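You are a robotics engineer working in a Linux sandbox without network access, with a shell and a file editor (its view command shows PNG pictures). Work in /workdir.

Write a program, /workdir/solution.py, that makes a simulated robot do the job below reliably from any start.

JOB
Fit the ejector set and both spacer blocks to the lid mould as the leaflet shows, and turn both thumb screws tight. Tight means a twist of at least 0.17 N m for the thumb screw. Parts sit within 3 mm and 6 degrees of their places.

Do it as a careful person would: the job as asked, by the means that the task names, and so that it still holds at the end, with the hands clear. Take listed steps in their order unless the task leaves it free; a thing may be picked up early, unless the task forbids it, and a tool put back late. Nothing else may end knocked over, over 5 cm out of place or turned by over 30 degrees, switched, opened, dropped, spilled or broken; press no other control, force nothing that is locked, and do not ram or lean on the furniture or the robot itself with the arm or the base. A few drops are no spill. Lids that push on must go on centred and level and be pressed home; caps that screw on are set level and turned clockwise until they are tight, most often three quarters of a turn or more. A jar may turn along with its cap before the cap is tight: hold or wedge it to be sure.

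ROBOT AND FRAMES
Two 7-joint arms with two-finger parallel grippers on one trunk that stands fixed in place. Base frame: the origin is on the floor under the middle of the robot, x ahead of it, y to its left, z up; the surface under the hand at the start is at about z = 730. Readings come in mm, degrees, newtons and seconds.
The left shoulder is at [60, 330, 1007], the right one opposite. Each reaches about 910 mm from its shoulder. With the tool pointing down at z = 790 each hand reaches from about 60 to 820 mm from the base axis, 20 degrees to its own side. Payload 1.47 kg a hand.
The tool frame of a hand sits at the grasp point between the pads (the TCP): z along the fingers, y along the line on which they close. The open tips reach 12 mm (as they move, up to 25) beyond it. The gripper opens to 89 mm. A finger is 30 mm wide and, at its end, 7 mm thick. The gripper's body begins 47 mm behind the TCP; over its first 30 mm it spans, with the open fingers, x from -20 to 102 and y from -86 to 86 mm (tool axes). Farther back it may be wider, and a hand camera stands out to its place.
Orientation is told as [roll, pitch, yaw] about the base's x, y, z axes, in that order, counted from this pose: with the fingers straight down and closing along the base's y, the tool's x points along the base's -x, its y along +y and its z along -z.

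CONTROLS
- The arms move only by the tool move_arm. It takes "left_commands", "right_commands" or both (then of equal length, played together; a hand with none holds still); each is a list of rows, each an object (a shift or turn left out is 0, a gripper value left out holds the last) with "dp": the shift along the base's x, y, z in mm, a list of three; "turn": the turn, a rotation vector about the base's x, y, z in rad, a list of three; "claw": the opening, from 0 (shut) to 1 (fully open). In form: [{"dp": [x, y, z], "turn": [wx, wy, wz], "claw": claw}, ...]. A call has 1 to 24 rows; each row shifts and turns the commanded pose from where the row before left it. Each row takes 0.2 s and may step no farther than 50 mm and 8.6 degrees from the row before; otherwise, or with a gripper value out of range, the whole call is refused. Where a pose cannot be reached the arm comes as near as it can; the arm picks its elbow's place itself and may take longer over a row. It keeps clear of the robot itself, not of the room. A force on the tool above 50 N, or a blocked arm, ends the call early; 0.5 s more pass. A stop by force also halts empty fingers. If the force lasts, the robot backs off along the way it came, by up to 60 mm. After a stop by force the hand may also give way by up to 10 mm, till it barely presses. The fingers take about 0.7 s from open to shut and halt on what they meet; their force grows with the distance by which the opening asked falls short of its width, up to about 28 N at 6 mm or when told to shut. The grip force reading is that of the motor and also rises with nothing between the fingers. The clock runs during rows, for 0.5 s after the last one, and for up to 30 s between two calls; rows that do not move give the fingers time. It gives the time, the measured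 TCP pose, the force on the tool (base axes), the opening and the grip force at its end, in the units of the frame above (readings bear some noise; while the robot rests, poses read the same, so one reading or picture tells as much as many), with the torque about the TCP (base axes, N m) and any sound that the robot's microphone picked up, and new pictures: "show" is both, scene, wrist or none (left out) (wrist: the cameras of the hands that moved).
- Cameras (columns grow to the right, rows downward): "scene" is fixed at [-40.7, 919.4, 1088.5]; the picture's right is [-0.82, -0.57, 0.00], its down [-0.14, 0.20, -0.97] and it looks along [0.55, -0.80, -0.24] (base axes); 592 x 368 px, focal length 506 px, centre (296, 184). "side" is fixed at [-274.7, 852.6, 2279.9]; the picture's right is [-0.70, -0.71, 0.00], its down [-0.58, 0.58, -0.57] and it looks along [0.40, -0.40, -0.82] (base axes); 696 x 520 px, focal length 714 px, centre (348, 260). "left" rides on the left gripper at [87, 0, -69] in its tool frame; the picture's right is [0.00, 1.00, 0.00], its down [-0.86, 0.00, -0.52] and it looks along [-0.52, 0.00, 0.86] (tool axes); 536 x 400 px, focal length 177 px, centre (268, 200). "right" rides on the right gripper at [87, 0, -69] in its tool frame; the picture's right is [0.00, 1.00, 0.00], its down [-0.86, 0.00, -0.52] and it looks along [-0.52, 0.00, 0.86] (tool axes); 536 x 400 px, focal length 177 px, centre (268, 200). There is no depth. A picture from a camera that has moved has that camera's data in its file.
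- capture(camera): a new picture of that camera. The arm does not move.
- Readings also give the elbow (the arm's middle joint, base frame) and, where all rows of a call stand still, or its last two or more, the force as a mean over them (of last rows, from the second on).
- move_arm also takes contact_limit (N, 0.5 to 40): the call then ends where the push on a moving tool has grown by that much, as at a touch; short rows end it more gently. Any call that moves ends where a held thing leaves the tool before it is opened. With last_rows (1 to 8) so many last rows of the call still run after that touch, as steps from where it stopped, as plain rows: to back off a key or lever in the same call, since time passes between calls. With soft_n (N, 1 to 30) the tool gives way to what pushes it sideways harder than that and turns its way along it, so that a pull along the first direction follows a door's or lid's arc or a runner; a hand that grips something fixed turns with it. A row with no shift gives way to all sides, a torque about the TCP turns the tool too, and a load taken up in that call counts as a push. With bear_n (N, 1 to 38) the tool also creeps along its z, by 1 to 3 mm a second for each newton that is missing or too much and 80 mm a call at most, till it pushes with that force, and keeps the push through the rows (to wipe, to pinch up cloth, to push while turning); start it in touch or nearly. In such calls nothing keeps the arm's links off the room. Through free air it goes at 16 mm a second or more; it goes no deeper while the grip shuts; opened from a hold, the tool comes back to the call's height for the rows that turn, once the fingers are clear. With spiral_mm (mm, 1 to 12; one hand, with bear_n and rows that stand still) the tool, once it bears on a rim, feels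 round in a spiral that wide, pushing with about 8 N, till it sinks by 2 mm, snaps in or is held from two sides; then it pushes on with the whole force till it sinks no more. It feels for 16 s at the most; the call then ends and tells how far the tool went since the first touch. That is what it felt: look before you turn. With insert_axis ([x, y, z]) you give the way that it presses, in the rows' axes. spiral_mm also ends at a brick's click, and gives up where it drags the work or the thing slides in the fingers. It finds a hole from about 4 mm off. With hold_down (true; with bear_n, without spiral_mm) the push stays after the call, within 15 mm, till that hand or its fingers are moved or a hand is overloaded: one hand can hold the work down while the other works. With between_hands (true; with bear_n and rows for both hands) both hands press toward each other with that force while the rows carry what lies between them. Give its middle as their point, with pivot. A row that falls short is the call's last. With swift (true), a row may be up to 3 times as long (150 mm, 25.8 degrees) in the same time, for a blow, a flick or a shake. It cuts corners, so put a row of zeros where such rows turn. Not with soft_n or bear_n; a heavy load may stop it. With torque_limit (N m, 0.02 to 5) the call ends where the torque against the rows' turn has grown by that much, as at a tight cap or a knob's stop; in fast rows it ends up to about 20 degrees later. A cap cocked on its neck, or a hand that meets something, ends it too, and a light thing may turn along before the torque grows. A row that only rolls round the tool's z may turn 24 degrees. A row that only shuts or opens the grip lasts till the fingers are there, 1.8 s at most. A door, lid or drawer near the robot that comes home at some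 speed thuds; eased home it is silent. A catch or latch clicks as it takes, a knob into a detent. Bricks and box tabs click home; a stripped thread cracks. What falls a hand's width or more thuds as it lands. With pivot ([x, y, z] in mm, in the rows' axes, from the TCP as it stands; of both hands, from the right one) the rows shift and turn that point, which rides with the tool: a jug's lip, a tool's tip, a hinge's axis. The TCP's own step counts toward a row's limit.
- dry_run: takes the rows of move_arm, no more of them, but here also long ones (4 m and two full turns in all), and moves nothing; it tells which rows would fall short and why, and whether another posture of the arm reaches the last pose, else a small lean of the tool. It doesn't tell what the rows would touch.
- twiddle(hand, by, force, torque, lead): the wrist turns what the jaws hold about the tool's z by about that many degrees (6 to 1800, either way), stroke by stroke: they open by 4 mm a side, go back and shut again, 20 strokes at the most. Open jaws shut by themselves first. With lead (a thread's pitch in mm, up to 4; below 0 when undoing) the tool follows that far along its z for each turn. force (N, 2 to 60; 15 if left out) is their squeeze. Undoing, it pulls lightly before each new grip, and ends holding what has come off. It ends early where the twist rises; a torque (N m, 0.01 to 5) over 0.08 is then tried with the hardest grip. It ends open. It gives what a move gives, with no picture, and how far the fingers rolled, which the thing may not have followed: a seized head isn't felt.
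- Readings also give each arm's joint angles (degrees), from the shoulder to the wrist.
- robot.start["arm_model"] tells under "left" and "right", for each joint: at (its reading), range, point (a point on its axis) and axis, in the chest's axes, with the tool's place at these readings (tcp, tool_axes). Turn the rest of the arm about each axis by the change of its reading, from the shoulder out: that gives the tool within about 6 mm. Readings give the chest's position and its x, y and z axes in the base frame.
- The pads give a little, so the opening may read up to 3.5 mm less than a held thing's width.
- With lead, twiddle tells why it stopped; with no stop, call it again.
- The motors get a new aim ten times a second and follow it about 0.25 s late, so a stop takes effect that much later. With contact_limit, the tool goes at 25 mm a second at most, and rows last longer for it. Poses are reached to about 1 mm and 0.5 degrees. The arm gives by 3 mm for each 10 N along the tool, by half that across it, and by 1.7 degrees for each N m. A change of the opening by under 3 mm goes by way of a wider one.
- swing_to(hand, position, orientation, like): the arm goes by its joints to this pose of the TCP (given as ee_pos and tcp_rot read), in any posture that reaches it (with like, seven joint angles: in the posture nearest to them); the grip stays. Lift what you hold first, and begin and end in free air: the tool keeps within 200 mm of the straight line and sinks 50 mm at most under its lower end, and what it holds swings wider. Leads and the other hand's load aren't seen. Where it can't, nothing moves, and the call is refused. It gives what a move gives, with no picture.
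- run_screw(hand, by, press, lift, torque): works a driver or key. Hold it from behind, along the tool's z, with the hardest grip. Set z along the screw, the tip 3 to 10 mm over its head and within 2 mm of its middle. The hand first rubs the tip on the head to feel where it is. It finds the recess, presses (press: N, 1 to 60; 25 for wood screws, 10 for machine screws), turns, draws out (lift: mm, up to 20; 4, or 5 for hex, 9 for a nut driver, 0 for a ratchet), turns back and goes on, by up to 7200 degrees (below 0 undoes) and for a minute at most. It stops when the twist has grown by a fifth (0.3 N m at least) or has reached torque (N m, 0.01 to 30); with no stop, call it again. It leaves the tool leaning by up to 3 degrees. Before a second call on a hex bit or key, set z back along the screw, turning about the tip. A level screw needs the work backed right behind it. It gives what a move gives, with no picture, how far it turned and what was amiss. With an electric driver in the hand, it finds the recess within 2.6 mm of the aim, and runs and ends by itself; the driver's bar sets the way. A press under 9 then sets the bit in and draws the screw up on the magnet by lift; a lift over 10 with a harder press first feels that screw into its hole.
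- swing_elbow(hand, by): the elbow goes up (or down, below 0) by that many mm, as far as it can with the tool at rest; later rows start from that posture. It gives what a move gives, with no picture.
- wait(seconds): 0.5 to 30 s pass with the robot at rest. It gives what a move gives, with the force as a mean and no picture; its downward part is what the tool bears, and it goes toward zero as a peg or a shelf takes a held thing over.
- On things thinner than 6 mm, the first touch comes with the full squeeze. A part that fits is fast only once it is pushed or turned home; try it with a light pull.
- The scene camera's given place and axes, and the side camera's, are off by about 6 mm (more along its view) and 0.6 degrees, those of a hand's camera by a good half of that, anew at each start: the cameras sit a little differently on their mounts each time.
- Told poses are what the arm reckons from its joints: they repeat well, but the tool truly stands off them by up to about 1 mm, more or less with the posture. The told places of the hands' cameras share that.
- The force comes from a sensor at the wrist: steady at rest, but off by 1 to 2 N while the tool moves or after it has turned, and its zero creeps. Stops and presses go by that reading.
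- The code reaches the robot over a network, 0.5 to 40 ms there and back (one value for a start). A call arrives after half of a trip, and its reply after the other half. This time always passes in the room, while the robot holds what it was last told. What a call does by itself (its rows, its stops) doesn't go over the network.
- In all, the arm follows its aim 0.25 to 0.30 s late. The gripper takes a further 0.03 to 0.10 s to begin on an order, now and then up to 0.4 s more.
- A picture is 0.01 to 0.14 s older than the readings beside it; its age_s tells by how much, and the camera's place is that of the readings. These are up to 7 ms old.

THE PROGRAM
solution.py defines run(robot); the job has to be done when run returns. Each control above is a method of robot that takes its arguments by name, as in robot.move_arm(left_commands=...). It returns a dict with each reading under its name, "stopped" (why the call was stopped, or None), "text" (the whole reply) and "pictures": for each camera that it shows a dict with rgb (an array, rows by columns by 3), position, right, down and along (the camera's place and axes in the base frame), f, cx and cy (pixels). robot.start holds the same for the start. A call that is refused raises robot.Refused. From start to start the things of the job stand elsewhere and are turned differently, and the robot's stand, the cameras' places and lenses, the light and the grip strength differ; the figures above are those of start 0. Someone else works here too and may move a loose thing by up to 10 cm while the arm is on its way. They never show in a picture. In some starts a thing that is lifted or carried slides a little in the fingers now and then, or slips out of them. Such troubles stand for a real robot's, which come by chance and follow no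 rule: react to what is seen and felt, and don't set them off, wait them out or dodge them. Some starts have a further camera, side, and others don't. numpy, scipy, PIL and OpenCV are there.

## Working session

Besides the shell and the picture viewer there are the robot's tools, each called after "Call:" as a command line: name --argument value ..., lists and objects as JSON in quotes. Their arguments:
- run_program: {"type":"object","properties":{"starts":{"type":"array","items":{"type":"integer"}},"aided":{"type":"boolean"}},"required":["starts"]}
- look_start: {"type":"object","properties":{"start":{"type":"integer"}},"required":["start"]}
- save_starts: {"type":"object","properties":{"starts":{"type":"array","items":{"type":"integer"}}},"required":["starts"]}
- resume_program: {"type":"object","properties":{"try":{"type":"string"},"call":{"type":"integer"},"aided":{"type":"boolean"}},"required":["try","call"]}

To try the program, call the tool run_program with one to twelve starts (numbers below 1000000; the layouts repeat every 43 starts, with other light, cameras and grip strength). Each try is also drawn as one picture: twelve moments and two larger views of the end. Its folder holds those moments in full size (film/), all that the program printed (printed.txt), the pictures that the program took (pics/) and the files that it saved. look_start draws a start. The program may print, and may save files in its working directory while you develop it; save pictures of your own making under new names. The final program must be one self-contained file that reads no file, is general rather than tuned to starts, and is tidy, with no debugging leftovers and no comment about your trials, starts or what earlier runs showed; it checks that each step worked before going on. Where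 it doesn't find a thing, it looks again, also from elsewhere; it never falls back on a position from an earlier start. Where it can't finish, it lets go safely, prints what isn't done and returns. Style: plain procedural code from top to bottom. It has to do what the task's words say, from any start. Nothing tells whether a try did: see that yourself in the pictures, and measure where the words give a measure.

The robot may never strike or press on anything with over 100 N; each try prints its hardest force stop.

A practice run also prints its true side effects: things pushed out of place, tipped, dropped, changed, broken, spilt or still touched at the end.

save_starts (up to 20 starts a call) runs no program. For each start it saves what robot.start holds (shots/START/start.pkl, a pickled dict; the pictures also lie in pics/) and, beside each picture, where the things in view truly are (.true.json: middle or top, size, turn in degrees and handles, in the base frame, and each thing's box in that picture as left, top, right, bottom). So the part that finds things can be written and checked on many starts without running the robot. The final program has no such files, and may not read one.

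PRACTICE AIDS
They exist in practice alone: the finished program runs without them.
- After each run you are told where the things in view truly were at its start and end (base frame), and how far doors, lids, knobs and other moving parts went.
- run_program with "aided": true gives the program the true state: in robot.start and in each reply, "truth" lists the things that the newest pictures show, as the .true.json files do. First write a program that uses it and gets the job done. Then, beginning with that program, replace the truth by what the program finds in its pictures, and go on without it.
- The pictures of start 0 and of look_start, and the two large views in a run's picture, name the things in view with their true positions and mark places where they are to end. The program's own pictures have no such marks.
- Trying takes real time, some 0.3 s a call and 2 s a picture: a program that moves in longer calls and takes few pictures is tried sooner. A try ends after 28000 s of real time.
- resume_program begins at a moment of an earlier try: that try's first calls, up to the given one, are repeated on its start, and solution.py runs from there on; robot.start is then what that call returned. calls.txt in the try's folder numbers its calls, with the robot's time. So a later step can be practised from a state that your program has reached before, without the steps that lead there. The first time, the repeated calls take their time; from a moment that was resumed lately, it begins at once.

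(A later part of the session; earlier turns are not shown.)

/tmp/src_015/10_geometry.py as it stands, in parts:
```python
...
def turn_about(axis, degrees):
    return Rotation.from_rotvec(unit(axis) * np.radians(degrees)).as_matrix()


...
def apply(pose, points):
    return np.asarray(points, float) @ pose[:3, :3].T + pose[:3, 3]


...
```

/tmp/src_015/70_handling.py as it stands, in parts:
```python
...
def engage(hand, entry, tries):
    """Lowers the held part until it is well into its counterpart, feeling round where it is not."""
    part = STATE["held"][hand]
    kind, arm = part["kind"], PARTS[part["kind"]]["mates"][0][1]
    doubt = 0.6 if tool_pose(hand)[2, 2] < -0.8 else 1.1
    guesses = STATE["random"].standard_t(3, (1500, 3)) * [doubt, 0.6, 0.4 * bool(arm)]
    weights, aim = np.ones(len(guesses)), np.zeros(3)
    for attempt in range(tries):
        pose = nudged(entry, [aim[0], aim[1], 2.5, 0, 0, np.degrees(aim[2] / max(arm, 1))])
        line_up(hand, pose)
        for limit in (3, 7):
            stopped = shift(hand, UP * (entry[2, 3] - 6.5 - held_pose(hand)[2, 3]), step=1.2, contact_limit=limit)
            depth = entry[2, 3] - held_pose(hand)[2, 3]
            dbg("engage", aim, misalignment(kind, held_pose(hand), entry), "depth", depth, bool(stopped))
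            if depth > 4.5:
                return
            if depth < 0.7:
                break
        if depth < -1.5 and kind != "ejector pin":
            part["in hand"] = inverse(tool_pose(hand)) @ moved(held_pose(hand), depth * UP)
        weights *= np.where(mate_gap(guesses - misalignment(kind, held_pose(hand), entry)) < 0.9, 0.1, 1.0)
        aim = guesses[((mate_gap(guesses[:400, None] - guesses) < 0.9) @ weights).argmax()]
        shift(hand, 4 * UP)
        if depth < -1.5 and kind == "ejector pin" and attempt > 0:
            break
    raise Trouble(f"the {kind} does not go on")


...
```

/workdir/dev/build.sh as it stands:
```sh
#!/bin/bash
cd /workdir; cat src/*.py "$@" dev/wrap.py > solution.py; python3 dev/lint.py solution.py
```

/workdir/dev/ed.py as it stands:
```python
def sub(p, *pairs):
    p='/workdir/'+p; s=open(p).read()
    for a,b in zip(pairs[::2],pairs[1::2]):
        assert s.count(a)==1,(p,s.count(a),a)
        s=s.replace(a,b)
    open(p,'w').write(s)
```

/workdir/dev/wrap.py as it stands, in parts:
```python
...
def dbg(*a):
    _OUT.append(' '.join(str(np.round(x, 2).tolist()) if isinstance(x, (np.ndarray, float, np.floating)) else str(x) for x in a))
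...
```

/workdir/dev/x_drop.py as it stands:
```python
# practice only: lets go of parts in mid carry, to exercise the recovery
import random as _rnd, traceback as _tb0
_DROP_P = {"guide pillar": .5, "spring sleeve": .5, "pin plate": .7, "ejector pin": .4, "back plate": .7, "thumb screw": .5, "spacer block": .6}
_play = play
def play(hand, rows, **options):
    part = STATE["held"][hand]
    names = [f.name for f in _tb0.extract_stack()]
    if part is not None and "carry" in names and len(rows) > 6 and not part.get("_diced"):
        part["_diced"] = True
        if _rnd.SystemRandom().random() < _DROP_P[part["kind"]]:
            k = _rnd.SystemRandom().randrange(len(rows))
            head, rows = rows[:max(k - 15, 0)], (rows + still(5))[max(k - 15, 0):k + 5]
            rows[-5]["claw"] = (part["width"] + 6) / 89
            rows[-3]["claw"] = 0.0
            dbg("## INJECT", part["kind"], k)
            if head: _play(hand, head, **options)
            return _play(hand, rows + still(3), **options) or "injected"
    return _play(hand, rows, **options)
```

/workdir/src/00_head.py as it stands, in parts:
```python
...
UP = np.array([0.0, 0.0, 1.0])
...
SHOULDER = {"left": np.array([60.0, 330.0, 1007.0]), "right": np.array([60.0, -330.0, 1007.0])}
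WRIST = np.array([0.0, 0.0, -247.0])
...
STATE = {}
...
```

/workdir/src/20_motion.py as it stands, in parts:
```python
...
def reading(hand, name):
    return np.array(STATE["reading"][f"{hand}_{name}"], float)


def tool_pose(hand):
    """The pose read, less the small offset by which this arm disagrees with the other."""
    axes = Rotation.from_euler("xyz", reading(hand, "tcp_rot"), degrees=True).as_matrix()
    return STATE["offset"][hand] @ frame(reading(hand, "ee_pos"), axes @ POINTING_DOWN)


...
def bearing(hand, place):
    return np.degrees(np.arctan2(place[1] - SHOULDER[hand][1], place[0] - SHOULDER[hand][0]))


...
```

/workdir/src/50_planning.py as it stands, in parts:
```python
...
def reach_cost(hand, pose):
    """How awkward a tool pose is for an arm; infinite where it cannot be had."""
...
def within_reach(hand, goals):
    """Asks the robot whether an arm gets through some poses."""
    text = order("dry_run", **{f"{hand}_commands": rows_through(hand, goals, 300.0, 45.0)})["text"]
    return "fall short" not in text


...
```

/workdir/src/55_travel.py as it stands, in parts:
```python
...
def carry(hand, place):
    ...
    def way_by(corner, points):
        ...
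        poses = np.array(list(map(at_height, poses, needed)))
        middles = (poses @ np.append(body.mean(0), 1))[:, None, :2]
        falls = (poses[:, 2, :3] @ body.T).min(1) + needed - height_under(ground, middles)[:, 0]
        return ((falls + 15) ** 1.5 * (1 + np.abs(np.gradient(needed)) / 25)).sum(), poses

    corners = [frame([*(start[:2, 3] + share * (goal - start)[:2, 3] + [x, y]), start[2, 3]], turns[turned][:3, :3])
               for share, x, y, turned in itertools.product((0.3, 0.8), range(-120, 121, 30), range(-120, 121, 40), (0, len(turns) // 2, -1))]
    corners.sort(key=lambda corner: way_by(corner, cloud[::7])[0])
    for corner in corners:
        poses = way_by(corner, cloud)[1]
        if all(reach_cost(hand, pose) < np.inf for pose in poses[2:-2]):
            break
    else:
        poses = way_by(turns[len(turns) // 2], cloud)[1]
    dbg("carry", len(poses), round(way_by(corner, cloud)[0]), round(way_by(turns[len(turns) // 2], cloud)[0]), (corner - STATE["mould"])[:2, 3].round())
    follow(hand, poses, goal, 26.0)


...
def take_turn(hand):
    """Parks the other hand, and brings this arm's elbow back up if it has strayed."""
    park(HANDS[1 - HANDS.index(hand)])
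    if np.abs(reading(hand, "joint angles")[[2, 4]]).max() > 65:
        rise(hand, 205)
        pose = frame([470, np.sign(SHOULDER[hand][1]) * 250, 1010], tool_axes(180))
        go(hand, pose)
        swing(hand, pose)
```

```bash
cd /workdir; cat > /tmp/e.py <<'E'
exec(open('/workdir/dev/ed.py').read())
sub('src/55_travel.py',
'''    if np.abs(reading(hand, "joint angles")[[2, 4]]).max() > 65:
''','''    elbow = (reading(hand, "elbow") - SHOULDER[hand]) @ turn_about(UP, bearing(hand, apply(tool_pose(hand), WRIST)))
    if abs(elbow[1]) > 110 or np.abs(reading(hand, "joint angles")[[2, 4]]).max() > 65:
''',
'''    for corner in corners:
        poses = way_by(corner, cloud)[1]
        if all(reach_cost(hand, pose) < np.inf for pose in poses[2:-2]):
            break
    else:
        poses = way_by(turns[len(turns) // 2], cloud)[1]
    dbg("carry", len(poses), round(way_by(corner, cloud)[0]), round(way_by(turns[len(turns) // 2], cloud)[0]), (corner - STATE["mould"])[:2, 3].round())
''','''    ways = (way_by(corner, cloud)[1] for corner in corners)
    ways = (poses for poses in ways if all(reach_cost(hand, pose) < np.inf for pose in poses[2:-2]))
    for poses in itertools.islice(ways, 0, 60, 5):
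        if within_reach(hand, poses[::-(len(poses) // 8 + 1)][::-1]):
            break
    else:
        poses = way_by(turns[len(turns) // 2], cloud)[1]
''')
sub('src/70_handling.py',
'''        if depth < -1.5 and kind != "ejector pin":
''','''        beside_recess = kind == "ejector pin" and depth < -3
        if depth < -1.5 and not beside_recess:
''',
'''if depth < -1.5 and kind == "ejector pin" and attempt > 0:''','''if beside_recess and attempt > 0:''')
E
python3 /tmp/e.py; dev/build.sh dev/x_drop.py
```

```text
(no output)
```

Call:
run_program --starts '[31,32,33,34,35,40,42,36]' --aided true

```text
start 31: the program ran to its end; ended at 1778 s after 823 calls; force stops 0; side effects: none; picture: runs/017_start31/film.png
truly, at the start (base frame, mm): pin plate middle [598.0, 325.0, 756.0], turned -90.0 degrees; back plate middle [598.0, -215.0, 756.0], turned -90.0 degrees; guide pillar middle [393.0, -137.0, 777.0], turned -90.0 degrees; spring sleeve middle [311.0, 130.0, 740.0], turned -27.0 degrees; spacer block middle [483.0, 353.0, 766.0], turned 79.0 degrees; guide pillar middle [393.0, -187.0, 777.0], turned -90.0 degrees; spring sleeve middle [382.0, 121.0, 752.0], turned -132.0 degrees; spacer block middle [460.0, -188.0, 766.0], turned 96.0 degrees; ejector pin middle [393.0, 394.0, 778.0], turned -90.0 degrees; ejector pin middle [393.0, 348.0, 778.0], turned -90.0 degrees; ejector pin middle [393.0, 302.0, 778.0], turned -90.0 degrees; ejector pin middle [393.0, 256.0, 778.0], turned -90.0 degrees; thumb screw middle [393.0, -239.0, 768.0], turned -90.0 degrees; thumb screw middle [393.0, -293.0, 768.0], turned -90.0 degrees; lid mould middle [548.0, 55.0, 774.0], turned -90.0 degrees; mould kit board middle [508.0, 55.0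, 748.0], turned -90.0 degrees
truly, at the end (base frame, mm): pin plate middle [548.0, 54.0, 819.0], turned -89.0 degrees; back plate middle [548.0, 55.0, 829.0], turned -89.0 degrees; guide pillar middle [547.0, 133.0, 807.0], turned -92.0 degrees; spring sleeve middle [548.0, -23.0, 804.0], turned -44.0 degrees; spacer block middle [486.0, 55.0, 818.0], turned 90.0 degrees; guide pillar middle [548.0, -23.0, 807.0], turned -105.0 degrees; spring sleeve middle [548.0, 133.0, 804.0], turned -105.0 degrees; spacer block middle [610.0, 55.0, 818.0], turned 90.0 degrees; ejector pin middle [521.0, 102.0, 788.0], turned -104.0 degrees; ejector pin middle [523.0, 6.0, 788.0], turned -74.0 degrees; ejector pin middle [573.0, 103.0, 788.0], turned -24.0 degrees; ejector pin middle [575.0, 7.0, 788.0], turned -91.0 degrees; thumb screw middle [547.0, 92.0, 838.0], turned 63.0 degrees; thumb screw middle [548.0, 16.0, 838.0], turned 61.0 degrees; reject base with a missing corner middle [220.0, 760.0, 861.0], turned 98.0 degrees
the guide pillar left the fingers; trying again
the spring sleeve left the fingers; trying again
the pin plate left the fingers; trying again
the ejector pin left the fingers; trying again
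the ejector pin left the fingers; trying again
the back plate left the fingers; trying again
the back plate cannot be taken as it lay; trying again
the fingers met something at the back plate; trying again
the fingers met something at the back plate; trying again
the fingers met something at the back plate; trying again

start 32: the program ran to its end; ended at 2233 s after 1042 calls; force stops 0; side effects: none; picture: runs/017_start32/film.png
truly, at the start (base frame, mm): pin plate middle [498.0, 275.0, 756.0], turned -90.0 degrees; back plate middle [498.0, -265.0, 756.0], turned -90.0 degrees; guide pillar middle [293.0, -187.0, 777.0], turned -90.0 degrees; spring sleeve middle [261.0, 107.0, 752.0], turned -59.0 degrees; spacer block middle [367.0, 342.0, 766.0], turned -118.0 degrees; guide pillar middle [293.0, -237.0, 777.0], turned -90.0 degrees; spring sleeve middle [345.0, -51.0, 752.0], turned 3.0 degrees; spacer block middle [239.0, -81.0, 766.0], turned -87.0 degrees; ejector pin middle [293.0, 344.0, 778.0], turned -90.0 degrees; ejector pin middle [293.0, 298.0, 778.0], turned -90.0 degrees; ejector pin middle [293.0, 252.0, 778.0], turned -90.0 degrees; ejector pin middle [293.0, 206.0, 778.0], turned -90.0 degrees; thumb screw middle [293.0, -289.0, 768.0], turned -90.0 degrees; thumb screw middle [293.0, -343.0, 768.0], turned -90.0 degrees; lid mould middle [448.0, 5.0, 774.0], turned -90.0 degrees; leaflet middle [713.0, -41.0, 863.0], turned -88.0 degrees
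truly, at the end (base frame, mm): pin plate middle [448.0, 4.0, 819.0], turned -89.0 degrees; back plate middle [448.0, 4.0, 829.0], turned -90.0 degrees; guide pillar middle [448.0, 83.0, 807.0], turned -45.0 degrees; spring sleeve middle [448.0, -73.0, 804.0], turned -67.0 degrees; spacer block middle [386.0, 5.0, 818.0], turned 90.0 degrees; guide pillar middle [448.0, -73.0, 807.0], turned -86.0 degrees; spring sleeve middle [448.0, 83.0, 804.0], turned 22.0 degrees; spacer block middle [510.0, 4.0, 818.0], turned 90.0 degrees; ejector pin middle [422.0, 52.0, 788.0], turned -58.0 degrees; ejector pin middle [422.0, -44.0, 788.0], turned -30.0 degrees; ejector pin middle [474.0, 52.0, 788.0], turned -91.0 degrees; ejector pin middle [475.0, -43.0, 788.0], turned -94.0 degrees; thumb screw middle [448.0, 42.0, 838.0], turned -32.0 degrees; thumb screw middle [448.0, -34.0, 838.0], turned -106.0 degrees; reject base with a missing corner middle [120.0, 710.0, 861.0], turned 98.0 degrees
the right arm did not get there: injected; trying again
the guide pillar left the fingers
the guide pillar left the fingers; trying again
the spring sleeve left the fingers; trying again
the ejector pin left the fingers; trying again
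the ejector pin left the fingers; trying again
the back plate left the fingers; trying again
the thumb screw left the fingers; trying again
the thumb screw left the fingers; trying again
the spacer block left the fingers; trying again
the spacer block left the fingers; trying again

start 33: the program ran to its end; ended at 1371 s after 608 calls; force stops 0; side effects: none; picture: runs/017_start33/film.png
truly, at the start (base frame, mm): pin plate middle [598.0, 325.0, 756.0], turned -90.0 degrees; back plate middle [598.0, -215.0, 756.0], turned -90.0 degrees; guide pillar middle [393.0, -137.0, 777.0], turned -90.0 degrees; spring sleeve middle [442.0, 248.0, 752.0], turned -126.0 degrees; spacer block middle [343.0, 300.0, 766.0], turned 78.0 degrees; guide pillar middle [393.0, -187.0, 777.0], turned -90.0 degrees; spring sleeve middle [366.0, 153.0, 752.0], turned 84.0 degrees; spacer block middle [546.0, -85.0, 766.0], turned 179.0 degrees; ejector pin middle [393.0, 394.0, 778.0], turned -90.0 degrees; ejector pin middle [393.0, 348.0, 778.0], turned -90.0 degrees; ejector pin middle [393.0, 302.0, 778.0], turned -90.0 degrees; ejector pin middle [393.0, 256.0, 778.0], turned -90.0 degrees; thumb screw middle [393.0, -239.0, 768.0], turned -90.0 degrees; thumb screw middle [393.0, -293.0, 768.0], turned -90.0 degrees; lid mould middle [548.0, 55.0, 774.0], turned -90.0 degrees; mould kit board middle [508.0, 55.0, 748.0], turned -90.0 degrees
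truly, at the end (base frame, mm): pin plate middle [549.0, 54.0, 819.0], turned -90.0 degrees; back plate middle [598.0, -215.0, 756.0], turned -90.0 degrees; guide pillar middle [548.0, 133.0, 807.0], turned -90.0 degrees; spring sleeve middle [549.0, 133.0, 804.0], turned -131.0 degrees; spacer block middle [343.0, 300.0, 766.0], turned 78.0 degrees; guide pillar middle [548.0, -23.0, 807.0], turned -90.0 degrees; spring sleeve middle [548.0, -24.0, 804.0], turned 91.0 degrees; spacer block middle [546.0, -85.0, 766.0], turned 179.0 degrees; ejector pin middle [393.0, 394.0, 778.0], turned -90.0 degrees; ejector pin middle [393.0, 348.0, 778.0], turned -90.0 degrees; ejector pin middle [445.0, 238.0, 746.0], turned -134.0 degrees; ejector pin middle [575.0, 7.0, 788.0], turned -121.0 degrees; thumb screw middle [393.0, -239.0, 768.0], turned -90.0 degrees; thumb screw middle [393.0, -293.0, 768.0], turned -90.0 degrees
the spring sleeve left the fingers; trying again
the ejector pin left the fingers; trying again
the ejector pin left the fingers; trying again
the fingers met something at the ejector pin; trying again
the fingers met something at the ejector pin; trying again
the fingers met something at the ejector pin; trying again
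the fingers met something at the ejector pin; trying again
the fingers met something at the ejector pin; trying again
the fingers met something at the ejector pin; trying again
the fingers met something at the ejector pin; trying again
the fingers met something at the ejector pin; trying again
the fingers met something at the ejector pin; trying again
Stopping: one ejector pin could not be fitted. Not fitted: ejector pin, ejector pin, ejector pin, back plate, thumb screw, thumb screw, spacer block, spacer block.

start 34: the program ran to its end; ended at 2603 s after 1269 calls; force stops 0; side effects: none; picture: runs/017_start34/film.png
truly, at the start (base frame, mm): pin plate middle [598.0, 225.0, 756.0], turned -90.0 degrees; back plate middle [598.0, -315.0, 756.0], turned -90.0 degrees; guide pillar middle [393.0, -237.0, 777.0], turned -90.0 degrees; spring sleeve middle [358.0, -196.0, 752.0], turned -100.0 degrees; spacer block middle [523.0, 334.0, 766.0], turned -82.0 degrees; guide pillar middle [393.0, -287.0, 777.0], turned -90.0 degrees; spring sleeve middle [320.0, 136.0, 740.0], turned 178.0 degrees; spacer block middle [504.0, -416.0, 766.0], turned 94.0 degrees; ejector pin middle [393.0, 294.0, 778.0], turned -90.0 degrees; ejector pin middle [393.0, 248.0, 778.0], turned -90.0 degrees; ejector pin middle [393.0, 202.0, 778.0], turned -90.0 degrees; ejector pin middle [393.0, 156.0, 778.0], turned -90.0 degrees; thumb screw middle [393.0, -339.0, 768.0], turned -90.0 degrees; thumb screw middle [393.0, -393.0, 768.0], turned -90.0 degrees; lid mould middle [548.0, -45.0, 774.0], turned -90.0 degrees; mould kit board middle [508.0, -45.0, 748.0], turned -90.0 degrees
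truly, at the end (base frame, mm): pin plate middle [547.0, -43.0, 819.0], turned -91.0 degrees; back plate middle [547.0, -43.0, 829.0], turned -91.0 degrees; guide pillar middle [548.0, 34.0, 807.0], turned -80.0 degrees; spring sleeve middle [547.0, -122.0, 804.0], turned -104.0 degrees; spacer block middle [486.0, -45.0, 818.0], turned -90.0 degrees; guide pillar middle [547.0, -122.0, 807.0], turned -75.0 degrees; spring sleeve middle [548.0, 34.0, 804.0], turned -169.0 degrees; spacer block middle [610.0, -45.0, 818.0], turned -90.0 degrees; ejector pin middle [522.0, 4.0, 788.0], turned -75.0 degrees; ejector pin middle [521.0, -92.0, 788.0], turned -76.0 degrees; ejector pin middle [574.0, 4.0, 788.0], turned 33.0 degrees; ejector pin middle [574.0, -92.0, 788.0], turned -88.0 degrees; thumb screw middle [548.0, -5.0, 838.0], turned 66.0 degrees; thumb screw middle [547.0, -81.0, 838.0], turned 56.0 degrees; ribbed case lid middle [70.0, 690.0, 864.0], turned -7.0 degrees
the guide pillar left the fingers; trying again
the spring sleeve left the fingers; trying again
the fingers did not close well on the spring sleeve; trying again
the pin plate left the fingers; trying again
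the ejector pin left the fingers; trying again
the ejector pin does not go on; trying again
the ejector pin left the fingers; trying again
the back plate left the fingers; trying again
the thumb screw left the fingers; trying again
the spacer block left the fingers; trying again
the spacer block left the fingers; trying again
the spacer block left the fingers; trying again
the left arm did not get there: injected; trying again
the spacer block left the fingers
the spacer block left the fingers; trying again

start 35: the program ran to its end; ended at 3571 s after 1603 calls; force stops 0; side effects: none; picture: runs/017_start35/film.png
truly, at the start (base frame, mm): pin plate middle [598.0, 325.0, 756.0], turned -90.0 degrees; back plate middle [598.0, -215.0, 756.0], turned -90.0 degrees; guide pillar middle [393.0, -137.0, 777.0], turned -90.0 degrees; spring sleeve middle [386.0, 161.0, 752.0], turned 134.0 degrees; spacer block middle [491.0, 469.0, 766.0], turned 79.0 degrees; guide pillar middle [393.0, -187.0, 777.0], turned -90.0 degrees; spring sleeve middle [423.0, -17.0, 752.0], turned -128.0 degrees; spacer block middle [488.0, -215.0, 766.0], turned -88.0 degrees; ejector pin middle [393.0, 394.0, 778.0], turned -90.0 degrees; ejector pin middle [393.0, 348.0, 778.0], turned -90.0 degrees; ejector pin middle [393.0, 302.0, 778.0], turned -90.0 degrees; ejector pin middle [393.0, 256.0, 778.0], turned -90.0 degrees; thumb screw middle [393.0, -239.0, 768.0], turned -90.0 degrees; thumb screw middle [393.0, -293.0, 768.0], turned -90.0 degrees; lid mould middle [548.0, 55.0, 774.0], turned -90.0 degrees; mould kit board middle [508.0, 55.0, 748.0], turned -90.0 degrees
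truly, at the end (base frame, mm): pin plate middle [598.0, 325.0, 756.0], turned -90.0 degrees; back plate middle [598.0, -215.0, 756.0], turned -90.0 degrees; guide pillar middle [548.0, 133.0, 807.0], turned -33.0 degrees; spring sleeve middle [386.0, 161.0, 752.0], turned 134.0 degrees; spacer block middle [491.0, 469.0, 766.0], turned 79.0 degrees; guide pillar middle [461.0, -108.0, 748.0], turned 104.0 degrees; spring sleeve middle [423.0, -17.0, 752.0], turned -128.0 degrees; spacer block middle [488.0, -215.0, 766.0], turned -88.0 degrees; ejector pin middle [393.0, 394.0, 778.0], turned -90.0 degrees; ejector pin middle [393.0, 348.0, 778.0], turned -90.0 degrees; ejector pin middle [393.0, 302.0, 778.0], turned -90.0 degrees; ejector pin middle [393.0, 256.0, 778.0], turned -90.0 degrees; thumb screw middle [393.0, -239.0, 768.0], turned -90.0 degrees; thumb screw middle [393.0, -293.0, 768.0], turned -90.0 degrees; reject base with a missing corner middle [220.0, 760.0, 861.0], turned 98.0 degrees; ribbed case lid middle [70.0, 790.0, 864.0], turned -7.0 degrees
the guide pillar left the fingers; trying again
the guide pillar left the fingers; trying again
the guide pillar is not where it was; trying again
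the guide pillar cannot be taken as it lay; trying again
the guide pillar cannot be taken as it lay; trying again
the guide pillar cannot be taken as it lay; trying again
the guide pillar cannot be taken as it lay; trying again
the guide pillar cannot be taken as it lay; trying again
the guide pillar cannot be taken as it lay; trying again
the guide pillar cannot be taken as it lay; trying again
the guide pillar cannot be taken as it lay; trying again
Stopping: one guide pillar could not be fitted. Not fitted: guide pillar, spring sleeve, spring sleeve, pin plate, ejector pin, ejector pin, ejector pin, ejector pin, back plate, thumb screw, thumb screw, spacer block, spacer block.

start 40: the program ran to its end; ended at 1974 s after 928 calls; force stops 0; side effects: none; picture: runs/017_start40/film.png
truly, at the start (base frame, mm): pin plate middle [598.0, 375.0, 756.0], turned -90.0 degrees; back plate middle [598.0, -165.0, 756.0], turned -90.0 degrees; guide pillar middle [393.0, -87.0, 777.0], turned -90.0 degrees; spring sleeve middle [344.0, -34.0, 752.0], turned -123.0 degrees; spacer block middle [498.0, 437.0, 766.0], turned 104.0 degrees; guide pillar middle [393.0, -137.0, 777.0], turned -90.0 degrees; spring sleeve middle [320.0, -221.0, 740.0], turned -178.0 degrees; spacer block middle [511.0, -214.0, 766.0], turned -89.0 degrees; ejector pin middle [393.0, 444.0, 778.0], turned -90.0 degrees; ejector pin middle [393.0, 398.0, 778.0], turned -90.0 degrees; ejector pin middle [393.0, 352.0, 778.0], turned -90.0 degrees; ejector pin middle [393.0, 306.0, 778.0], turned -90.0 degrees; thumb screw middle [393.0, -189.0, 768.0], turned -90.0 degrees; thumb screw middle [393.0, -243.0, 768.0], turned -90.0 degrees; lid mould middle [548.0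, 105.0, 774.0], turned -90.0 degrees; mould kit board middle [508.0, 105.0, 748.0], turned -90.0 degrees
truly, at the end (base frame, mm): pin plate middle [546.0, 105.0, 819.0], turned -90.0 degrees; back plate middle [547.0, 106.0, 829.0], turned -91.0 degrees; guide pillar middle [547.0, 183.0, 807.0], turned -90.0 degrees; spring sleeve middle [548.0, 183.0, 804.0], turned -135.0 degrees; spacer block middle [486.0, 105.0, 818.0], turned 90.0 degrees; guide pillar middle [547.0, 27.0, 807.0], turned -75.0 degrees; spring sleeve middle [547.0, 27.0, 804.0], turned 174.0 degrees; spacer block middle [610.0, 105.0, 818.0], turned 90.0 degrees; ejector pin middle [521.0, 153.0, 788.0], turned -94.0 degrees; ejector pin middle [521.0, 57.0, 788.0], turned -104.0 degrees; ejector pin middle [573.0, 153.0, 788.0], turned -87.0 degrees; ejector pin middle [573.0, 58.0, 788.0], turned -15.0 degrees; thumb screw middle [547.0, 143.0, 838.0], turned 73.0 degrees; thumb screw middle [546.0, 67.0, 838.0], turned 61.0 degrees; reject base with a missing corner middle [220.0, 810.0, 861.0], turned 98.0 degrees; ribbed case lid middle [70.0, 840.0, 864.0], turned -7.0 degrees
the guide pillar left the fingers; trying again
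the pin plate left the fingers; trying again
the ejector pin left the fingers; trying again
the back plate left the fingers; trying again
the back plate cannot be taken as it lay; trying again
the spacer block left the fingers; trying again
the left arm did not get there: stopped in row 17 (left hand): the arm was blocked; the commanded pose is now the measured one; trying again
the spacer block left the fingers

start 42: the program ran to its end; ended at 1407 s after 690 calls; force stops 0; side effects: none; picture: runs/017_start42/film.png
truly, at the start (base frame, mm): pin plate middle [498.0, 375.0, 756.0], turned -90.0 degrees; back plate middle [498.0, -165.0, 756.0], turned -90.0 degrees; guide pillar middle [293.0, -87.0, 777.0], turned -90.0 degrees; spring sleeve middle [297.0, 110.0, 752.0], turned -179.0 degrees; spacer block middle [330.0, 342.0, 766.0], turned -85.0 degrees; guide pillar middle [293.0, -137.0, 777.0], turned -90.0 degrees; spring sleeve middle [310.0, -5.0, 752.0], turned -127.0 degrees; spacer block middle [416.0, -127.0, 766.0], turned 77.0 degrees; ejector pin middle [293.0, 444.0, 778.0], turned -90.0 degrees; ejector pin middle [293.0, 398.0, 778.0], turned -90.0 degrees; ejector pin middle [293.0, 352.0, 778.0], turned -90.0 degrees; ejector pin middle [293.0, 306.0, 778.0], turned -90.0 degrees; thumb screw middle [293.0, -189.0, 768.0], turned -90.0 degrees; thumb screw middle [293.0, -243.0, 768.0], turned -90.0 degrees; lid mould middle [448.0, 105.0, 774.0], turned -90.0 degrees; mould kit board middle [408.0, 105.0, 748.0], turned -90.0 degrees
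truly, at the end (base frame, mm): pin plate middle [449.0, 104.0, 819.0], turned -91.0 degrees; back plate middle [448.0, 104.0, 829.0], turned -91.0 degrees; guide pillar middle [449.0, 182.0, 807.0], turned -75.0 degrees; spring sleeve middle [449.0, 182.0, 804.0], turned 157.0 degrees; spacer block middle [386.0, 105.0, 818.0], turned -90.0 degrees; guide pillar middle [448.0, 26.0, 807.0], turned -104.0 degrees; spring sleeve middle [448.0, 27.0, 804.0], turned -125.0 degrees; spacer block middle [510.0, 105.0, 818.0], turned 90.0 degrees; ejector pin middle [423.0, 152.0, 788.0], turned -94.0 degrees; ejector pin middle [422.0, 56.0, 788.0], turned -82.0 degrees; ejector pin middle [475.0, 153.0, 788.0], turned -86.0 degrees; ejector pin middle [474.0, 56.0, 788.0], turned -107.0 degrees; thumb screw middle [449.0, 142.0, 838.0], turned 65.0 degrees; thumb screw middle [448.0, 66.0, 838.0], turned 58.0 degrees; reject base with a missing corner middle [120.0, 810.0, 861.0], turned 98.0 degrees
the guide pillar left the fingers; trying again
the guide pillar left the fingers; trying again
the spring sleeve left the fingers; trying again
the pin plate left the fingers; trying again
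the spacer block left the fingers; trying again

start 36: the program ran to its end; ended at 10969 s after 4484 calls; force stops 1, the hardest at 50 N; side effects: none; picture: runs/017_start36/film.png
truly, at the start (base frame, mm): pin plate middle [698.0, 225.0, 756.0], turned -90.0 degrees; back plate middle [698.0, -315.0, 756.0], turned -90.0 degrees; guide pillar middle [493.0, -237.0, 777.0], turned -90.0 degrees; spring sleeve middle [414.0, 313.0, 740.0], turned 123.0 degrees; spacer block middle [507.0, 383.0, 766.0], turned -10.0 degrees; guide pillar middle [493.0, -287.0, 777.0], turned -90.0 degrees; spring sleeve middle [452.0, 92.0, 752.0], turned -63.0 degrees; spacer block middle [610.0, -308.0, 766.0], turned -92.0 degrees; ejector pin middle [493.0, 294.0, 778.0], turned -90.0 degrees; ejector pin middle [493.0, 248.0, 778.0], turned -90.0 degrees; ejector pin middle [493.0, 202.0, 778.0], turned -90.0 degrees; ejector pin middle [493.0, 156.0, 778.0], turned -90.0 degrees; thumb screw middle [493.0, -339.0, 768.0], turned -90.0 degrees; thumb screw middle [493.0, -393.0, 768.0], turned -90.0 degrees; lid mould middle [648.0, -45.0, 774.0], turned -90.0 degrees; mould kit board middle [608.0, -45.0, 748.0], turned -90.0 degrees
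truly, at the end (base frame, mm): pin plate middle [698.0, 225.0, 756.0], turned -90.0 degrees; back plate middle [698.0, -315.0, 756.0], turned -90.0 degrees; guide pillar middle [493.0, -237.0, 777.0], turned -90.0 degrees; spring sleeve middle [414.0, 313.0, 740.0], turned 123.0 degrees; spacer block middle [507.0, 383.0, 766.0], turned -10.0 degrees; guide pillar middle [493.0, -287.0, 777.0], turned -90.0 degrees; spring sleeve middle [452.0, 92.0, 752.0], turned -63.0 degrees; spacer block middle [610.0, -308.0, 766.0], turned -92.0 degrees; ejector pin middle [493.0, 294.0, 778.0], turned -90.0 degrees; ejector pin middle [493.0, 248.0, 778.0], turned -90.0 degrees; ejector pin middle [493.0, 202.0, 778.0], turned -90.0 degrees; ejector pin middle [493.0, 156.0, 778.0], turned -90.0 degrees; thumb screw middle [493.0, -339.0, 768.0], turned -90.0 degrees; thumb screw middle [493.0, -393.0, 768.0], turned -90.0 degrees; reject base with a missing corner middle [320.0, 660.0, 861.0], turned 98.0 degrees; ribbed case lid middle [170.0, 690.0, 864.0], turned -7.0 degrees
the guide pillar cannot be taken as it lay; trying again
the right arm did not get there: the pose is out of reach; trying again
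the right arm did not get there: the pose is out of reach; trying again
the right arm did not get there: the pose is out of reach; trying again
the right arm did not get there: the pose is out of reach; trying again
the right arm did not get there: the pose is out of reach; trying again
the guide pillar cannot be taken as it lay; trying again
the right arm did not get there: the pose is out of reach; trying again
the right arm did not get there: the pose is out of reach; trying again
the right arm did not get there: the pose is out of reach; trying again
Stopping: one guide pillar could not be fitted. Not fitted: guide pillar, guide pillar, spring sleeve, spring sleeve, pin plate, ejector pin, ejector pin, ejector pin, ejector pin, back plate, thumb screw, thumb screw, spacer block, spacer block.
```

```bash
cd /workdir; head -60 runs/017_start36/log.txt | cut -c1-230
```

```text
1 4s get_ready/find_mould/swing l [510.1, 170.3, 1010.0] [-0.1, 0.1, -180.0] F [0.8, -0.4, -1.4] M [0.04, 0.14, -0.01] w 88.8 0.1
2 5s get_ready/find_mould/look l [509.9, 170.2, 1010.3] [-0.1, 0.2, 179.9] F [0.7, -0.4, -1.2] M [0.03, 0.13, -0.01] w 88.8 0.0
   view 0 
3 9s get_ready/find_mould/swing r [510.6, -170.2, 1009.8] [0.0, -0.2, -180.0] F [-2.0, -0.1, 1.0] M [0.0, -0.3, -0.01] w 88.8 0.1
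4 10s get_ready/find_mould/look r [510.5, -170.0, 1009.8] [0.0, -0.2, -179.9] F [-2.1, 0.2, 0.7] M [-0.04, -0.33, -0.01] w 88.8 0.1
   view 1 
5 12s get_ready/park/go r [339.0, -438.6, 1000.3] [-0.1, 0.0, -179.9] F [-1.8, 0.6, 0.6] M [-0.11, -0.28, -0.01] w 88.8 0.0
6 15s get_ready/calibrate/go l [589.7, -38.9, 899.7] [0.1, 0.0, 179.9] F [0.3, -0.3, -1.1] M [0.03, 0.07, -0.01] w 88.8 0.0
7 17s get_ready/calibrate/look l [589.0, -39.2, 898.2] [0.1, -0.1, 179.9] F [0.3, -0.3, -1.1] M [0.08, 0.06, 0.0] w 88.8 0.1
   view 2 
8 18s get_ready/calibrate/go l [587.0, -38.3, 884.5] [-0.1, -18.4, -179.8] F [0.1, -0.6, -1.6] M [0.07, 0.12, -0.03] w 88.8 0.1
9 19s get_ready/calibrate/look l [586.6, -38.5, 885.5] [-0.1, -18.4, -179.8] F [0.1, -0.8, -1.2] M [0.09, 0.11, -0.04] w 88.8 0.2
   view 3 
10 21s get_ready/calibrate/go l [624.1, -39.0, 869.5] [-0.1, 22.1, -179.9] F [0.9, 0.5, -1.0] M [-0.07, 0.09, -0.03] w 88.8 0.0
11 22s get_ready/calibrate/look l [623.8, -39.5, 869.2] [-0.1, 22.1, -179.9] F [0.6, 0.4, -1.2] M [-0.06, 0.05, -0.03] w 88.8 0.0
   view 4 
12 25s get_ready/calibrate/go l [649.3, -8.9, 864.2] [0.2, -0.1, 89.9] F [0.2, -0.4, -0.8] M [0.04, 0.05, 0.0] w 88.8 0.0
13 26s get_ready/calibrate/look l [649.1, -9.2, 864.5] [0.2, -0.1, 90.0] F [0.1, -0.2, -0.6] M [0.01, 0.0, 0.0] w 88.8 0.0
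   view 5 
14 28s get_ready/calibrate/go l [617.4, -7.0, 868.9] [0.2, 0.0, 134.8] F [0.4, -0.1, -1.1] M [0.01, 0.08, 0.0] w 88.8 0.0
15 29s get_ready/calibrate/look l [617.6, -7.3, 868.9] [0.2, 0.0, 134.8] F [0.4, -0.3, -1.0] M [0.04, 0.08, -0.01] w 88.8 0.1
   view 6 
16 31s get_ready/calibrate/go l [583.4, -38.8, 843.3] [0.0, 0.1, -179.8] F [0.6, -0.2, -1.4] M [0.02, 0.12, 0.0] w 88.8 0.0
17 32s get_ready/calibrate/look l [583.4, -38.9, 843.5] [0.0, 0.1, -179.9] F [0.3, -0.3, -1.3] M [0.04, 0.1, 0.0] w 88.8 0.1
   view 7 
18 34s get_ready/calibrate/go l [617.3, -71.1, 868.6] [-0.2, -0.1, -135.0] F [0.4, 0.3, -0.9] M [-0.05, 0.09, 0.0] w 88.8 0.1
19 35s get_ready/calibrate/look l [617.3, -71.1, 868.6] [-0.3, -0.2, -135.0] F [0.2, -0.3, -1.1] M [0.03, 0.07, -0.01] w 88.8 0.1
   view 8 
20 37s get_ready/calibrate/go l [648.7, -68.4, 863.5] [0.0, 0.2, -89.8] F [0.3, 0.1, -0.9] M [-0.03, 0.06, 0.0] w 88.8 0.0
21 38s get_ready/calibrate/look l [648.5, -68.5, 863.5] [0.0, 0.1, -90.0] F [0.3, -0.1, -0.9] M [0.0, 0.04, 0.0] w 88.8 0.0
   view 9 
calib left 44 [-3.5, -0.87, 1.72, 0.12, 0.19, -0.2, -0.96, -5.54, 0.57, 0.06] 0.1 [648.04, -44.54, 742.57] 0.06
22 40s park/rise/shift l [648.2, -66.2, 905.5] [0.3, -0.1, -89.7] F [1.1, -0.5, -1.2] M [0.04, 0.13, -0.01] w 88.8 0.0
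23 42s get_ready/park/go l [636.2, -47.6, 910.7] [0.1, 0.0, -93.9] F [0.6, 0.1, -1.0] M [-0.02, 0.12, -0.01] w 88.8 0.0 left hand out of reach, approached as far as the arm can: row 1 (row 1
24 44s get_ready/calibrate/go r [551.3, -104.4, 912.7] [-1.1, 0.7, 179.8] F [-11.4, -9.3, 2.6] M [0.74, -0.85, -0.03] w 88.8 0.1 right hand out of reach, approached as far as the arm can: row 11 (row
25 45s get_ready/calibrate/look r [551.1, -104.5, 912.6] [-1.2, 0.8, 179.7] F [-11.3, -9.1, 2.6] M [0.69, -0.87, -0.02] w 88.8 0.0
   view 10 
26 46s get_ready/calibrate/go r [551.1, -104.5, 912.6] [-1.2, 0.8, 179.7] F [-11.1, -9.1, 2.7] M [0.7, -0.83, -0.04] w 88.8 0.1 right hand out of reach, approached as far as the arm can: row 1 (row 
27 47s get_ready/calibrate/look r [551.1, -104.5, 912.6] [-1.2, 0.8, 179.7] F [-11.2, -9.0, 2.6] M [0.71, -0.87, -0.04] w 88.8 0.0
   view 11 
28 48s get_ready/calibrate/go r [551.1, -104.5, 912.6] [-1.2, 0.8, 179.7] F [-11.2, -9.2, 2.3] M [0.72, -0.85, -0.04] w 88.8 0.0 right hand out of reach, approached as far as the arm can: row 1 (row 
29 49s get_ready/calibrate/look r [551.1, -104.5, 912.6] [-1.2, 0.8, 179.7] F [-11.1, -9.1, 2.5] M [0.69, -0.83, -0.05] w 88.8 0.0
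   view 12 
30 50s get_ready/calibrate/go r [551.1, -104.5, 912.6] [-1.2, 0.8, 179.7] F [-11.1, -8.9, 2.6] M [0.67, -0.83, -0.05] w 88.8 0.2 right hand out of reach, approached as far as the arm can: row 1 (row 
31 50s get_ready/calibrate/look r [551.1, -104.5, 912.6] [-1.2, 0.8, 179.7] F [-11.1, -9.1, 2.5] M [0.7, -0.83, -0.05] w 88.8 0.0
   view 13 
32 51s get_ready/calibrate/go r [551.1, -104.5, 912.7] [-1.2, 0.8, 179.7] F [-11.0, -9.1, 2.6] M [0.7, -0.82, -0.04] w 88.8 0.1 right hand out of reach, approached as far as the arm can: row 1 (row 
33 52s get_ready/calibrate/look r [551.1, -104.5, 912.6] [-1.2, 0.8, 179.7] F [-11.1, -9.1, 2.5] M [0.69, -0.81, -0.04] w 88.8 0.1
   view 14 
34 53s get_ready/calibrate/go r [551.1, -104.5, 912.6] [-1.2, 0.8, 179.7] F [-11.2, -8.9, 2.5] M [0.68, -0.83, -0.04] w 88.8 0.1 right hand out of reach, approached as far as the arm can: row 1 (row 
35 54s get_ready/calibrate/look r [551.1, -104.5, 912.6] [-1.2, 0.8, 179.7] F [-11.2, -9.1, 2.6] M [0.69, -0.8, -0.04] w 88.8 0.1
   view 15 
36 55s get_ready/calibrate/go r [551.1, -104.5, 912.7] [-1.2, 0.8, 179.7] F [-11.5, -9.1, 2.5] M [0.71, -0.89, -0.04] w 88.8 0.1 right hand out of reach, approached as far as the arm can: row 1 (row 
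37 56s get_ready/calibrate/look r [551.1, -104.5, 912.7] [-1.2, 0.8, 179.7] F [-11.2, -9.1, 2.4] M [0.74, -0.82, -0.04] w 88.8 0.1
   view 16 
38 56s get_ready/calibrate/go r [551.1, -104.5, 912.7] [-1.2, 0.8, 179.7] F [-11.1, -9.3, 2.1] M [0.74, -0.83, -0.03] w 88.8 0.2 right hand out of reach, approached as far as the arm can: row 1 (row 
39 57s get_ready/calibrate/look r [551.1, -104.5, 912.7] [-1.2, 0.8, 179.7] F [-11.2, -9.1, 2.5] M [0.71, -0.85, -0.04] w 88.8 0.1
   view 17 
calib right 48 [-2.11, -17.79, -10.46, -0.59, 18.68, -31.89, -19.26, -0.2, 3.22, 37.02] 0.03 [628.78, -44.77, 745.8] 37.08
40 62s take_turn/park/go l [640.6, -39.5, 909.6] [-1.0, -0.6, -93.7] F [8.2, 8.4, -1.2] M [-0.75, 0.65, 0.28] w 87.2 0.1 left hand out of reach, approached as far as the arm can: row 1 (row 1
```

```bash
cd /workdir; grep -h "^calib" runs/01[4-7]*/log.txt | cut -c1-170 | head -70; grep -n "50 N\|above 50\|force on the tool [^c]" runs/017_start36/log.txt | head -5 | cut -c1-250; ls -la runs/017_start36/log.pkl; df -h . | tail -1
```

```text
calib left 47 [0.04, -0.6, 2.87, 0.24, -0.45, -0.1, 0.41, 1.93, -0.38, -0.06] 0.1 [497.91, 4.93, 741.62] -0.06
calib right 48 [0.88, 1.49, 0.63, 0.45, -0.29, -0.07, 0.63, -0.13, 0.23, -0.0] 0.09 [498.54, 4.8, 741.85] -0.06
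calib left 48 [0.62, 4.54, -5.81, 0.08, 0.11, -0.07, 0.37, -7.0, -0.9, 0.16] 0.07 [647.87, -44.5, 741.1] 0.16
calib right 48 [0.34, -1.61, 4.39, -0.52, 0.19, 0.32, 0.43, 0.25, 0.67, -0.45] 0.09 [648.3, -44.25, 741.77] -0.29
calib left 46 [-0.14, 3.28, -3.09, 0.13, -0.38, -0.07, -0.79, -0.38, -0.45, -0.28] 0.13 [547.71, 4.12, 741.55] -0.28
calib right 48 [2.52, -0.75, -6.6, 0.31, -0.21, -0.05, 0.61, 0.75, 1.04, 0.22] 0.07 [548.32, 4.86, 742.59] -0.06
calib left 47 [-1.91, 2.05, -2.15, 0.19, -0.05, 0.06, 1.06, -1.5, -0.71, 0.04] 0.08 [548.06, 105.0, 741.29] 0.04
calib right 48 [-0.43, -1.76, 2.43, 0.11, 0.09, -0.09, -0.37, -0.19, -0.66, -0.09] 0.08 [547.68, 104.81, 740.63] -0.04
calib left 48 [-1.32, 1.2, 1.56, 0.4, -0.04, -0.11, -4.03, 3.59, -0.48, -0.07] 0.08 [497.97, 5.09, 741.52] -0.07
calib right 48 [-2.05, 3.99, 0.86, 0.03, -0.02, 0.04, -0.21, -0.3, -0.29, -0.08] 0.07 [497.76, 4.79, 741.23] -0.15
calib left 45 [2.7, -0.33, 7.92, -0.02, 0.31, 0.01, 3.97, -3.26, -0.41, 0.03] 0.13 [547.97, -94.76, 741.59] 0.03
calib right 48 [2.08, -3.06, 0.53, 0.12, 0.18, -0.05, -0.13, -0.19, 0.13, -0.09] 0.08 [547.84, -94.95, 741.72] -0.06
calib left 48 [0.82, 0.99, -2.07, 0.19, -0.02, 0.02, 1.29, -3.1, -0.36, -0.15] 0.06 [597.79, -45.1, 741.64] -0.15
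calib right 47 [-3.39, -1.8, -5.0, -0.19, 0.15, -0.07, -0.03, -0.63, -0.81, -0.31] 0.11 [597.76, -45.73, 740.83] -0.46
calib left 48 [-3.06, 1.89, 4.03, 0.05, -0.04, 0.27, -3.85, 3.52, -0.45, 0.09] 0.11 [498.15, 5.02, 741.55] 0.09
calib right 47 [-2.22, 2.36, -3.78, 0.14, -0.06, -0.36, -0.14, -0.41, 0.27, -0.26] 0.08 [498.02, 4.61, 741.82] -0.17
calib left 48 [-0.04, 0.93, -2.86, -0.07, 0.12, 0.09, 0.04, -3.75, -0.1, 0.05] 0.13 [598.04, 5.25, 741.9] 0.05
calib right 48 [-3.67, 0.32, -5.14, -0.12, 0.51, -0.28, -0.17, -0.59, -0.11, -0.08] 0.07 [597.88, 4.66, 741.79] -0.03
calib left 47 [0.59, 3.59, -1.6, 0.06, 0.43, -0.29, -2.58, -4.08, -0.09, 0.24] 0.08 [448.42, 105.42, 741.91] 0.24
calib right 46 [-2.44, 2.5, 0.33, -0.3, 0.16, 0.08, -0.68, -0.62, -0.46, 0.0] 0.08 [447.74, 104.8, 741.45] 0.24
calib left 47 [3.52, -0.56, 1.19, -0.52, -0.4, 0.27, -3.52, -1.87, -0.45, -0.27] 0.12 [547.98, 104.63, 741.55] -0.27
calib right 47 [2.21, 0.4, -5.77, -0.07, 0.23, -0.12, -0.45, 0.18, 0.16, 0.13] 0.08 [547.53, 104.81, 741.71] -0.13
calib left 45 [-2.53, -2.16, 2.6, -0.28, -0.23, 0.29, 0.4, -1.35, -0.17, -0.02] 0.1 [497.9, -44.85, 741.83] -0.02
calib right 48 [0.4, -3.22, 0.04, -0.25, 0.27, 0.14, 0.69, -0.93, 0.31, -0.16] 0.12 [498.59, -45.78, 742.15] -0.19
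calib left 48 [-1.22, 0.09, -3.93, -0.14, 0.41, 0.04, 3.7, 4.83, -0.45, 0.23] 0.08 [547.7, 105.33, 741.55] 0.23
calib right 45 [-3.86, -2.18, -5.48, 0.06, 0.25, -0.07, 0.95, -0.78, 1.0, -0.08] 0.07 [548.65, 104.55, 742.55] 0.15
calib left 47 [0.1, 3.36, -8.7, 0.11, 0.08, 0.01, 0.81, 1.71, -0.5, -0.05] 0.07 [498.31, -94.29, 741.5] -0.05
calib right 47 [-1.34, 0.81, -1.84, 0.02, 0.1, 0.36, -0.16, -0.92, 0.13, 0.07] 0.07 [498.14, -95.21, 741.62] 0.02
calib left 47 [-2.35, 0.05, -1.96, -0.11, -0.04, -0.38, -4.18, 2.4, -0.45, 0.01] 0.07 [497.82, 54.9, 741.55] 0.01
calib right 48 [1.05, 4.2, -7.04, -0.29, 0.37, 0.42, 0.37, -0.26, -0.75, -0.04] 0.09 [498.19, 54.64, 740.8] -0.03
calib left 47 [0.82, 4.04, -5.54, -0.02, 0.04, -0.04, -5.62, -5.52, -1.27, 0.11] 0.1 [647.88, -44.52, 740.73] 0.11
calib right 47 [0.16, -1.55, 4.56, -0.48, 0.37, 0.22, 0.28, 0.07, 0.91, -0.24] 0.11 [648.16, -44.45, 741.64] -0.13
calib left 47 [-0.51, -1.15, 1.34, 0.23, -0.64, 0.16, -8.28, 1.72, -0.47, -0.17] 0.08 [498.22, 4.72, 741.53] -0.17
calib right 46 [-1.24, 4.21, 6.56, -0.38, -0.29, -0.17, 0.11, 0.33, 0.39, 0.09] 0.06 [498.33, 5.04, 741.92] -0.08
calib left 48 [-1.15, 0.48, 8.54, -0.35, -0.09, -0.27, -4.05, 1.15, -0.31, -0.03] 0.1 [497.95, 55.15, 741.69] -0.03
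calib right 48 [-2.9, 2.73, 1.37, 0.18, 0.36, -0.32, -0.3, 0.36, -0.22, 0.09] 0.08 [497.65, 55.51, 741.47] 0.06
calib left 44 [-0.38, 1.35, 6.46, -0.21, -0.01, 0.23, 2.84, -2.82, -0.1, -0.21] 0.08 [548.34, -44.82, 741.9] -0.21
calib right 48 [2.7, -0.63, -4.92, -0.01, 0.22, -0.03, -1.02, 0.68, -0.05, 0.41] 0.06 [547.32, -44.13, 741.85] 0.2
calib left 48 [-2.2, 1.92, -2.38, 0.09, 0.07, 0.11, 1.12, -1.6, -0.49, 0.04] 0.1 [548.12, 104.9, 741.51] 0.04
calib right 48 [-0.69, -0.93, 2.18, 0.35, 0.14, -0.12, -0.37, -0.03, -0.4, -0.02] 0.06 [547.75, 104.87, 741.12] 0.02
calib left 48 [-0.94, 0.71, 1.7, 0.2, -0.1, -0.42, 0.19, 2.19, -0.76, 0.17] 0.13 [497.69, 5.19, 741.24] 0.17
calib right 47 [-1.85, 4.0, 0.78, 0.05, -0.05, -0.08, 0.15, -0.36, 0.05, -0.21] 0.06 [497.84, 4.83, 741.28] -0.04
calib left 48 [2.4, 0.58, -2.78, -0.09, 0.05, 0.13, -6.46, -0.29, -0.91, 0.19] 0.09 [548.04, 55.21, 741.09] 0.19
calib right 45 [-0.52, 4.16, 6.18, -0.07, 0.0, -0.04, 0.24, -0.23, 0.82, 0.04] 0.1 [548.28, 54.99, 741.91] 0.23
calib left 47 [-2.74, 2.14, -2.51, -0.28, 0.1, 0.28, -2.03, 0.02, -0.2, -0.05] 0.07 [547.97, 55.52, 741.8] -0.05
calib right 44 [2.56, 3.79, 1.86, -0.02, -0.09, 0.65, -0.24, -1.35, -0.08, -0.26] 0.11 [547.74, 54.17, 741.72] -0.32
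calib left 45 [-1.36, -0.72, -3.96, -0.2, -0.12, 0.25, 0.89, 0.84, -0.54, 0.06] 0.13 [447.39, 5.34, 741.46] 0.06
calib right 48 [-2.28, 1.95, 4.12, 0.28, -0.1, 0.35, 0.47, -0.45, 0.12, -0.14] 0.09 [447.87, 4.9, 741.58] -0.08
calib left 47 [-1.03, 1.25, 3.42, 0.33, -0.25, -0.04, -0.62, 2.74, -0.15, -0.06] 0.06 [547.88, 55.24, 741.85] -0.06
calib right 47 [2.55, 0.87, 2.46, 0.5, -0.11, 0.5, 0.13, 0.71, 0.88, 0.07] 0.08 [548.01, 55.95, 742.73] 0.0
calib left 47 [2.08, -2.77, -1.1, -0.04, -0.18, -0.46, 3.85, 0.33, -0.71, 0.0] 0.08 [547.85, -44.67, 741.29] 0.0
calib right 48 [-2.82, -2.22, 3.31, 0.27, 0.12, 0.05, 0.16, -0.32, 0.39, -0.07] 0.05 [548.01, -44.98, 741.68] -0.07
calib left 48 [-0.55, 0.46, -5.33, -0.24, -0.05, -0.18, -0.13, -1.41, -0.65, 0.29] 0.1 [548.37, 55.59, 741.35] 0.29
calib right 46 [-1.62, -3.08, 0.71, -0.15, 0.2, 0.17, -0.72, -0.42, -0.09, -0.34] 0.09 [547.66, 55.17, 741.26] -0.05
calib left 44 [-3.5, -0.87, 1.72, 0.12, 0.19, -0.2, -0.96, -5.54, 0.57, 0.06] 0.1 [648.04, -44.54, 742.57] 0.06
calib right 48 [-2.11, -17.79, -10.46, -0.59, 18.68, -31.89, -19.26, -0.2, 3.22, 37.02] 0.03 [628.78, -44.77, 745.8] 37.08
calib left 48 [3.17, 0.88, 5.82, -0.24, -0.21, 0.1, -5.0, -1.37, -0.5, -0.24] 0.08 [548.0, 105.13, 741.5] -0.24
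calib right 46 [1.82, 3.82, 0.57, -0.22, -0.51, -0.12, -0.35, 0.16, 0.01, 0.26] 0.1 [547.65, 105.29, 741.52] 0.02
calib left 48 [-2.27, -0.39, -0.24, -0.39, 0.12, 0.06, -3.29, 1.66, -1.1, -0.04] 0.07 [447.71, 105.16, 740.9] -0.04
calib right 48 [-3.45, 0.32, 5.26, -0.04, -0.48, 0.25, 0.52, -0.49, 0.62, -0.16] 0.14 [448.23, 104.68, 741.52] -0.2
462:313 547s travel/follow/go r [685.2, -55.3, 927.3] [-3.0, 3.5, 160.0] F [-0.7, 0.8, 2.0] M [-0.14, -0.14, -0.03] w 88.8 0.1 stops so far: 1, the hardest at 50 N stopped in row 3 (right hand): the force on the tool passed its limit 
463:314 548s survey/look_from/look r [685.3, -55.0, 927.6] [-2.8, 3.4, 160.2] F [-0.9, 0.7, 1.3] M [-0.14, -0.16, -0.03] w 88.8 0.1 stops so far: 1, the hardest at 50 N
465:315 551s travel/follow/go r [535.7, -432.9, 928.6] [-2.8, -0.7, 177.4] F [-1.3, 0.9, 1.1] M [-0.16, -0.18, -0.03] w 88.8 0.1 stops so far: 1, the hardest at 50 N
466:316 552s survey/look_from/look r [536.6, -433.0, 928.7] [-2.7, -0.8, 177.3] F [-1.1, 0.9, 1.3] M [-0.12, -0.19, -0.03] w 88.8 0.1 stops so far: 1, the hardest at 50 N
468:317 554s travel/follow/go r [746.6, -447.8, 928.9] [-1.4, -1.5, 159.9] F [-1.0, 1.2, 1.1] M [-0.19, -0.15, -0.01] w 88.8 0.0 right hand out of reach, approached as far as the arm can: row 7 (row  stops so far: 1, the hardest at 50 N
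-rw-r--r-- 1 agent agent 1015964740 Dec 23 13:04 runs/017_start36/log.pkl
/dev/vda        252G   11G   71G  14% /
```

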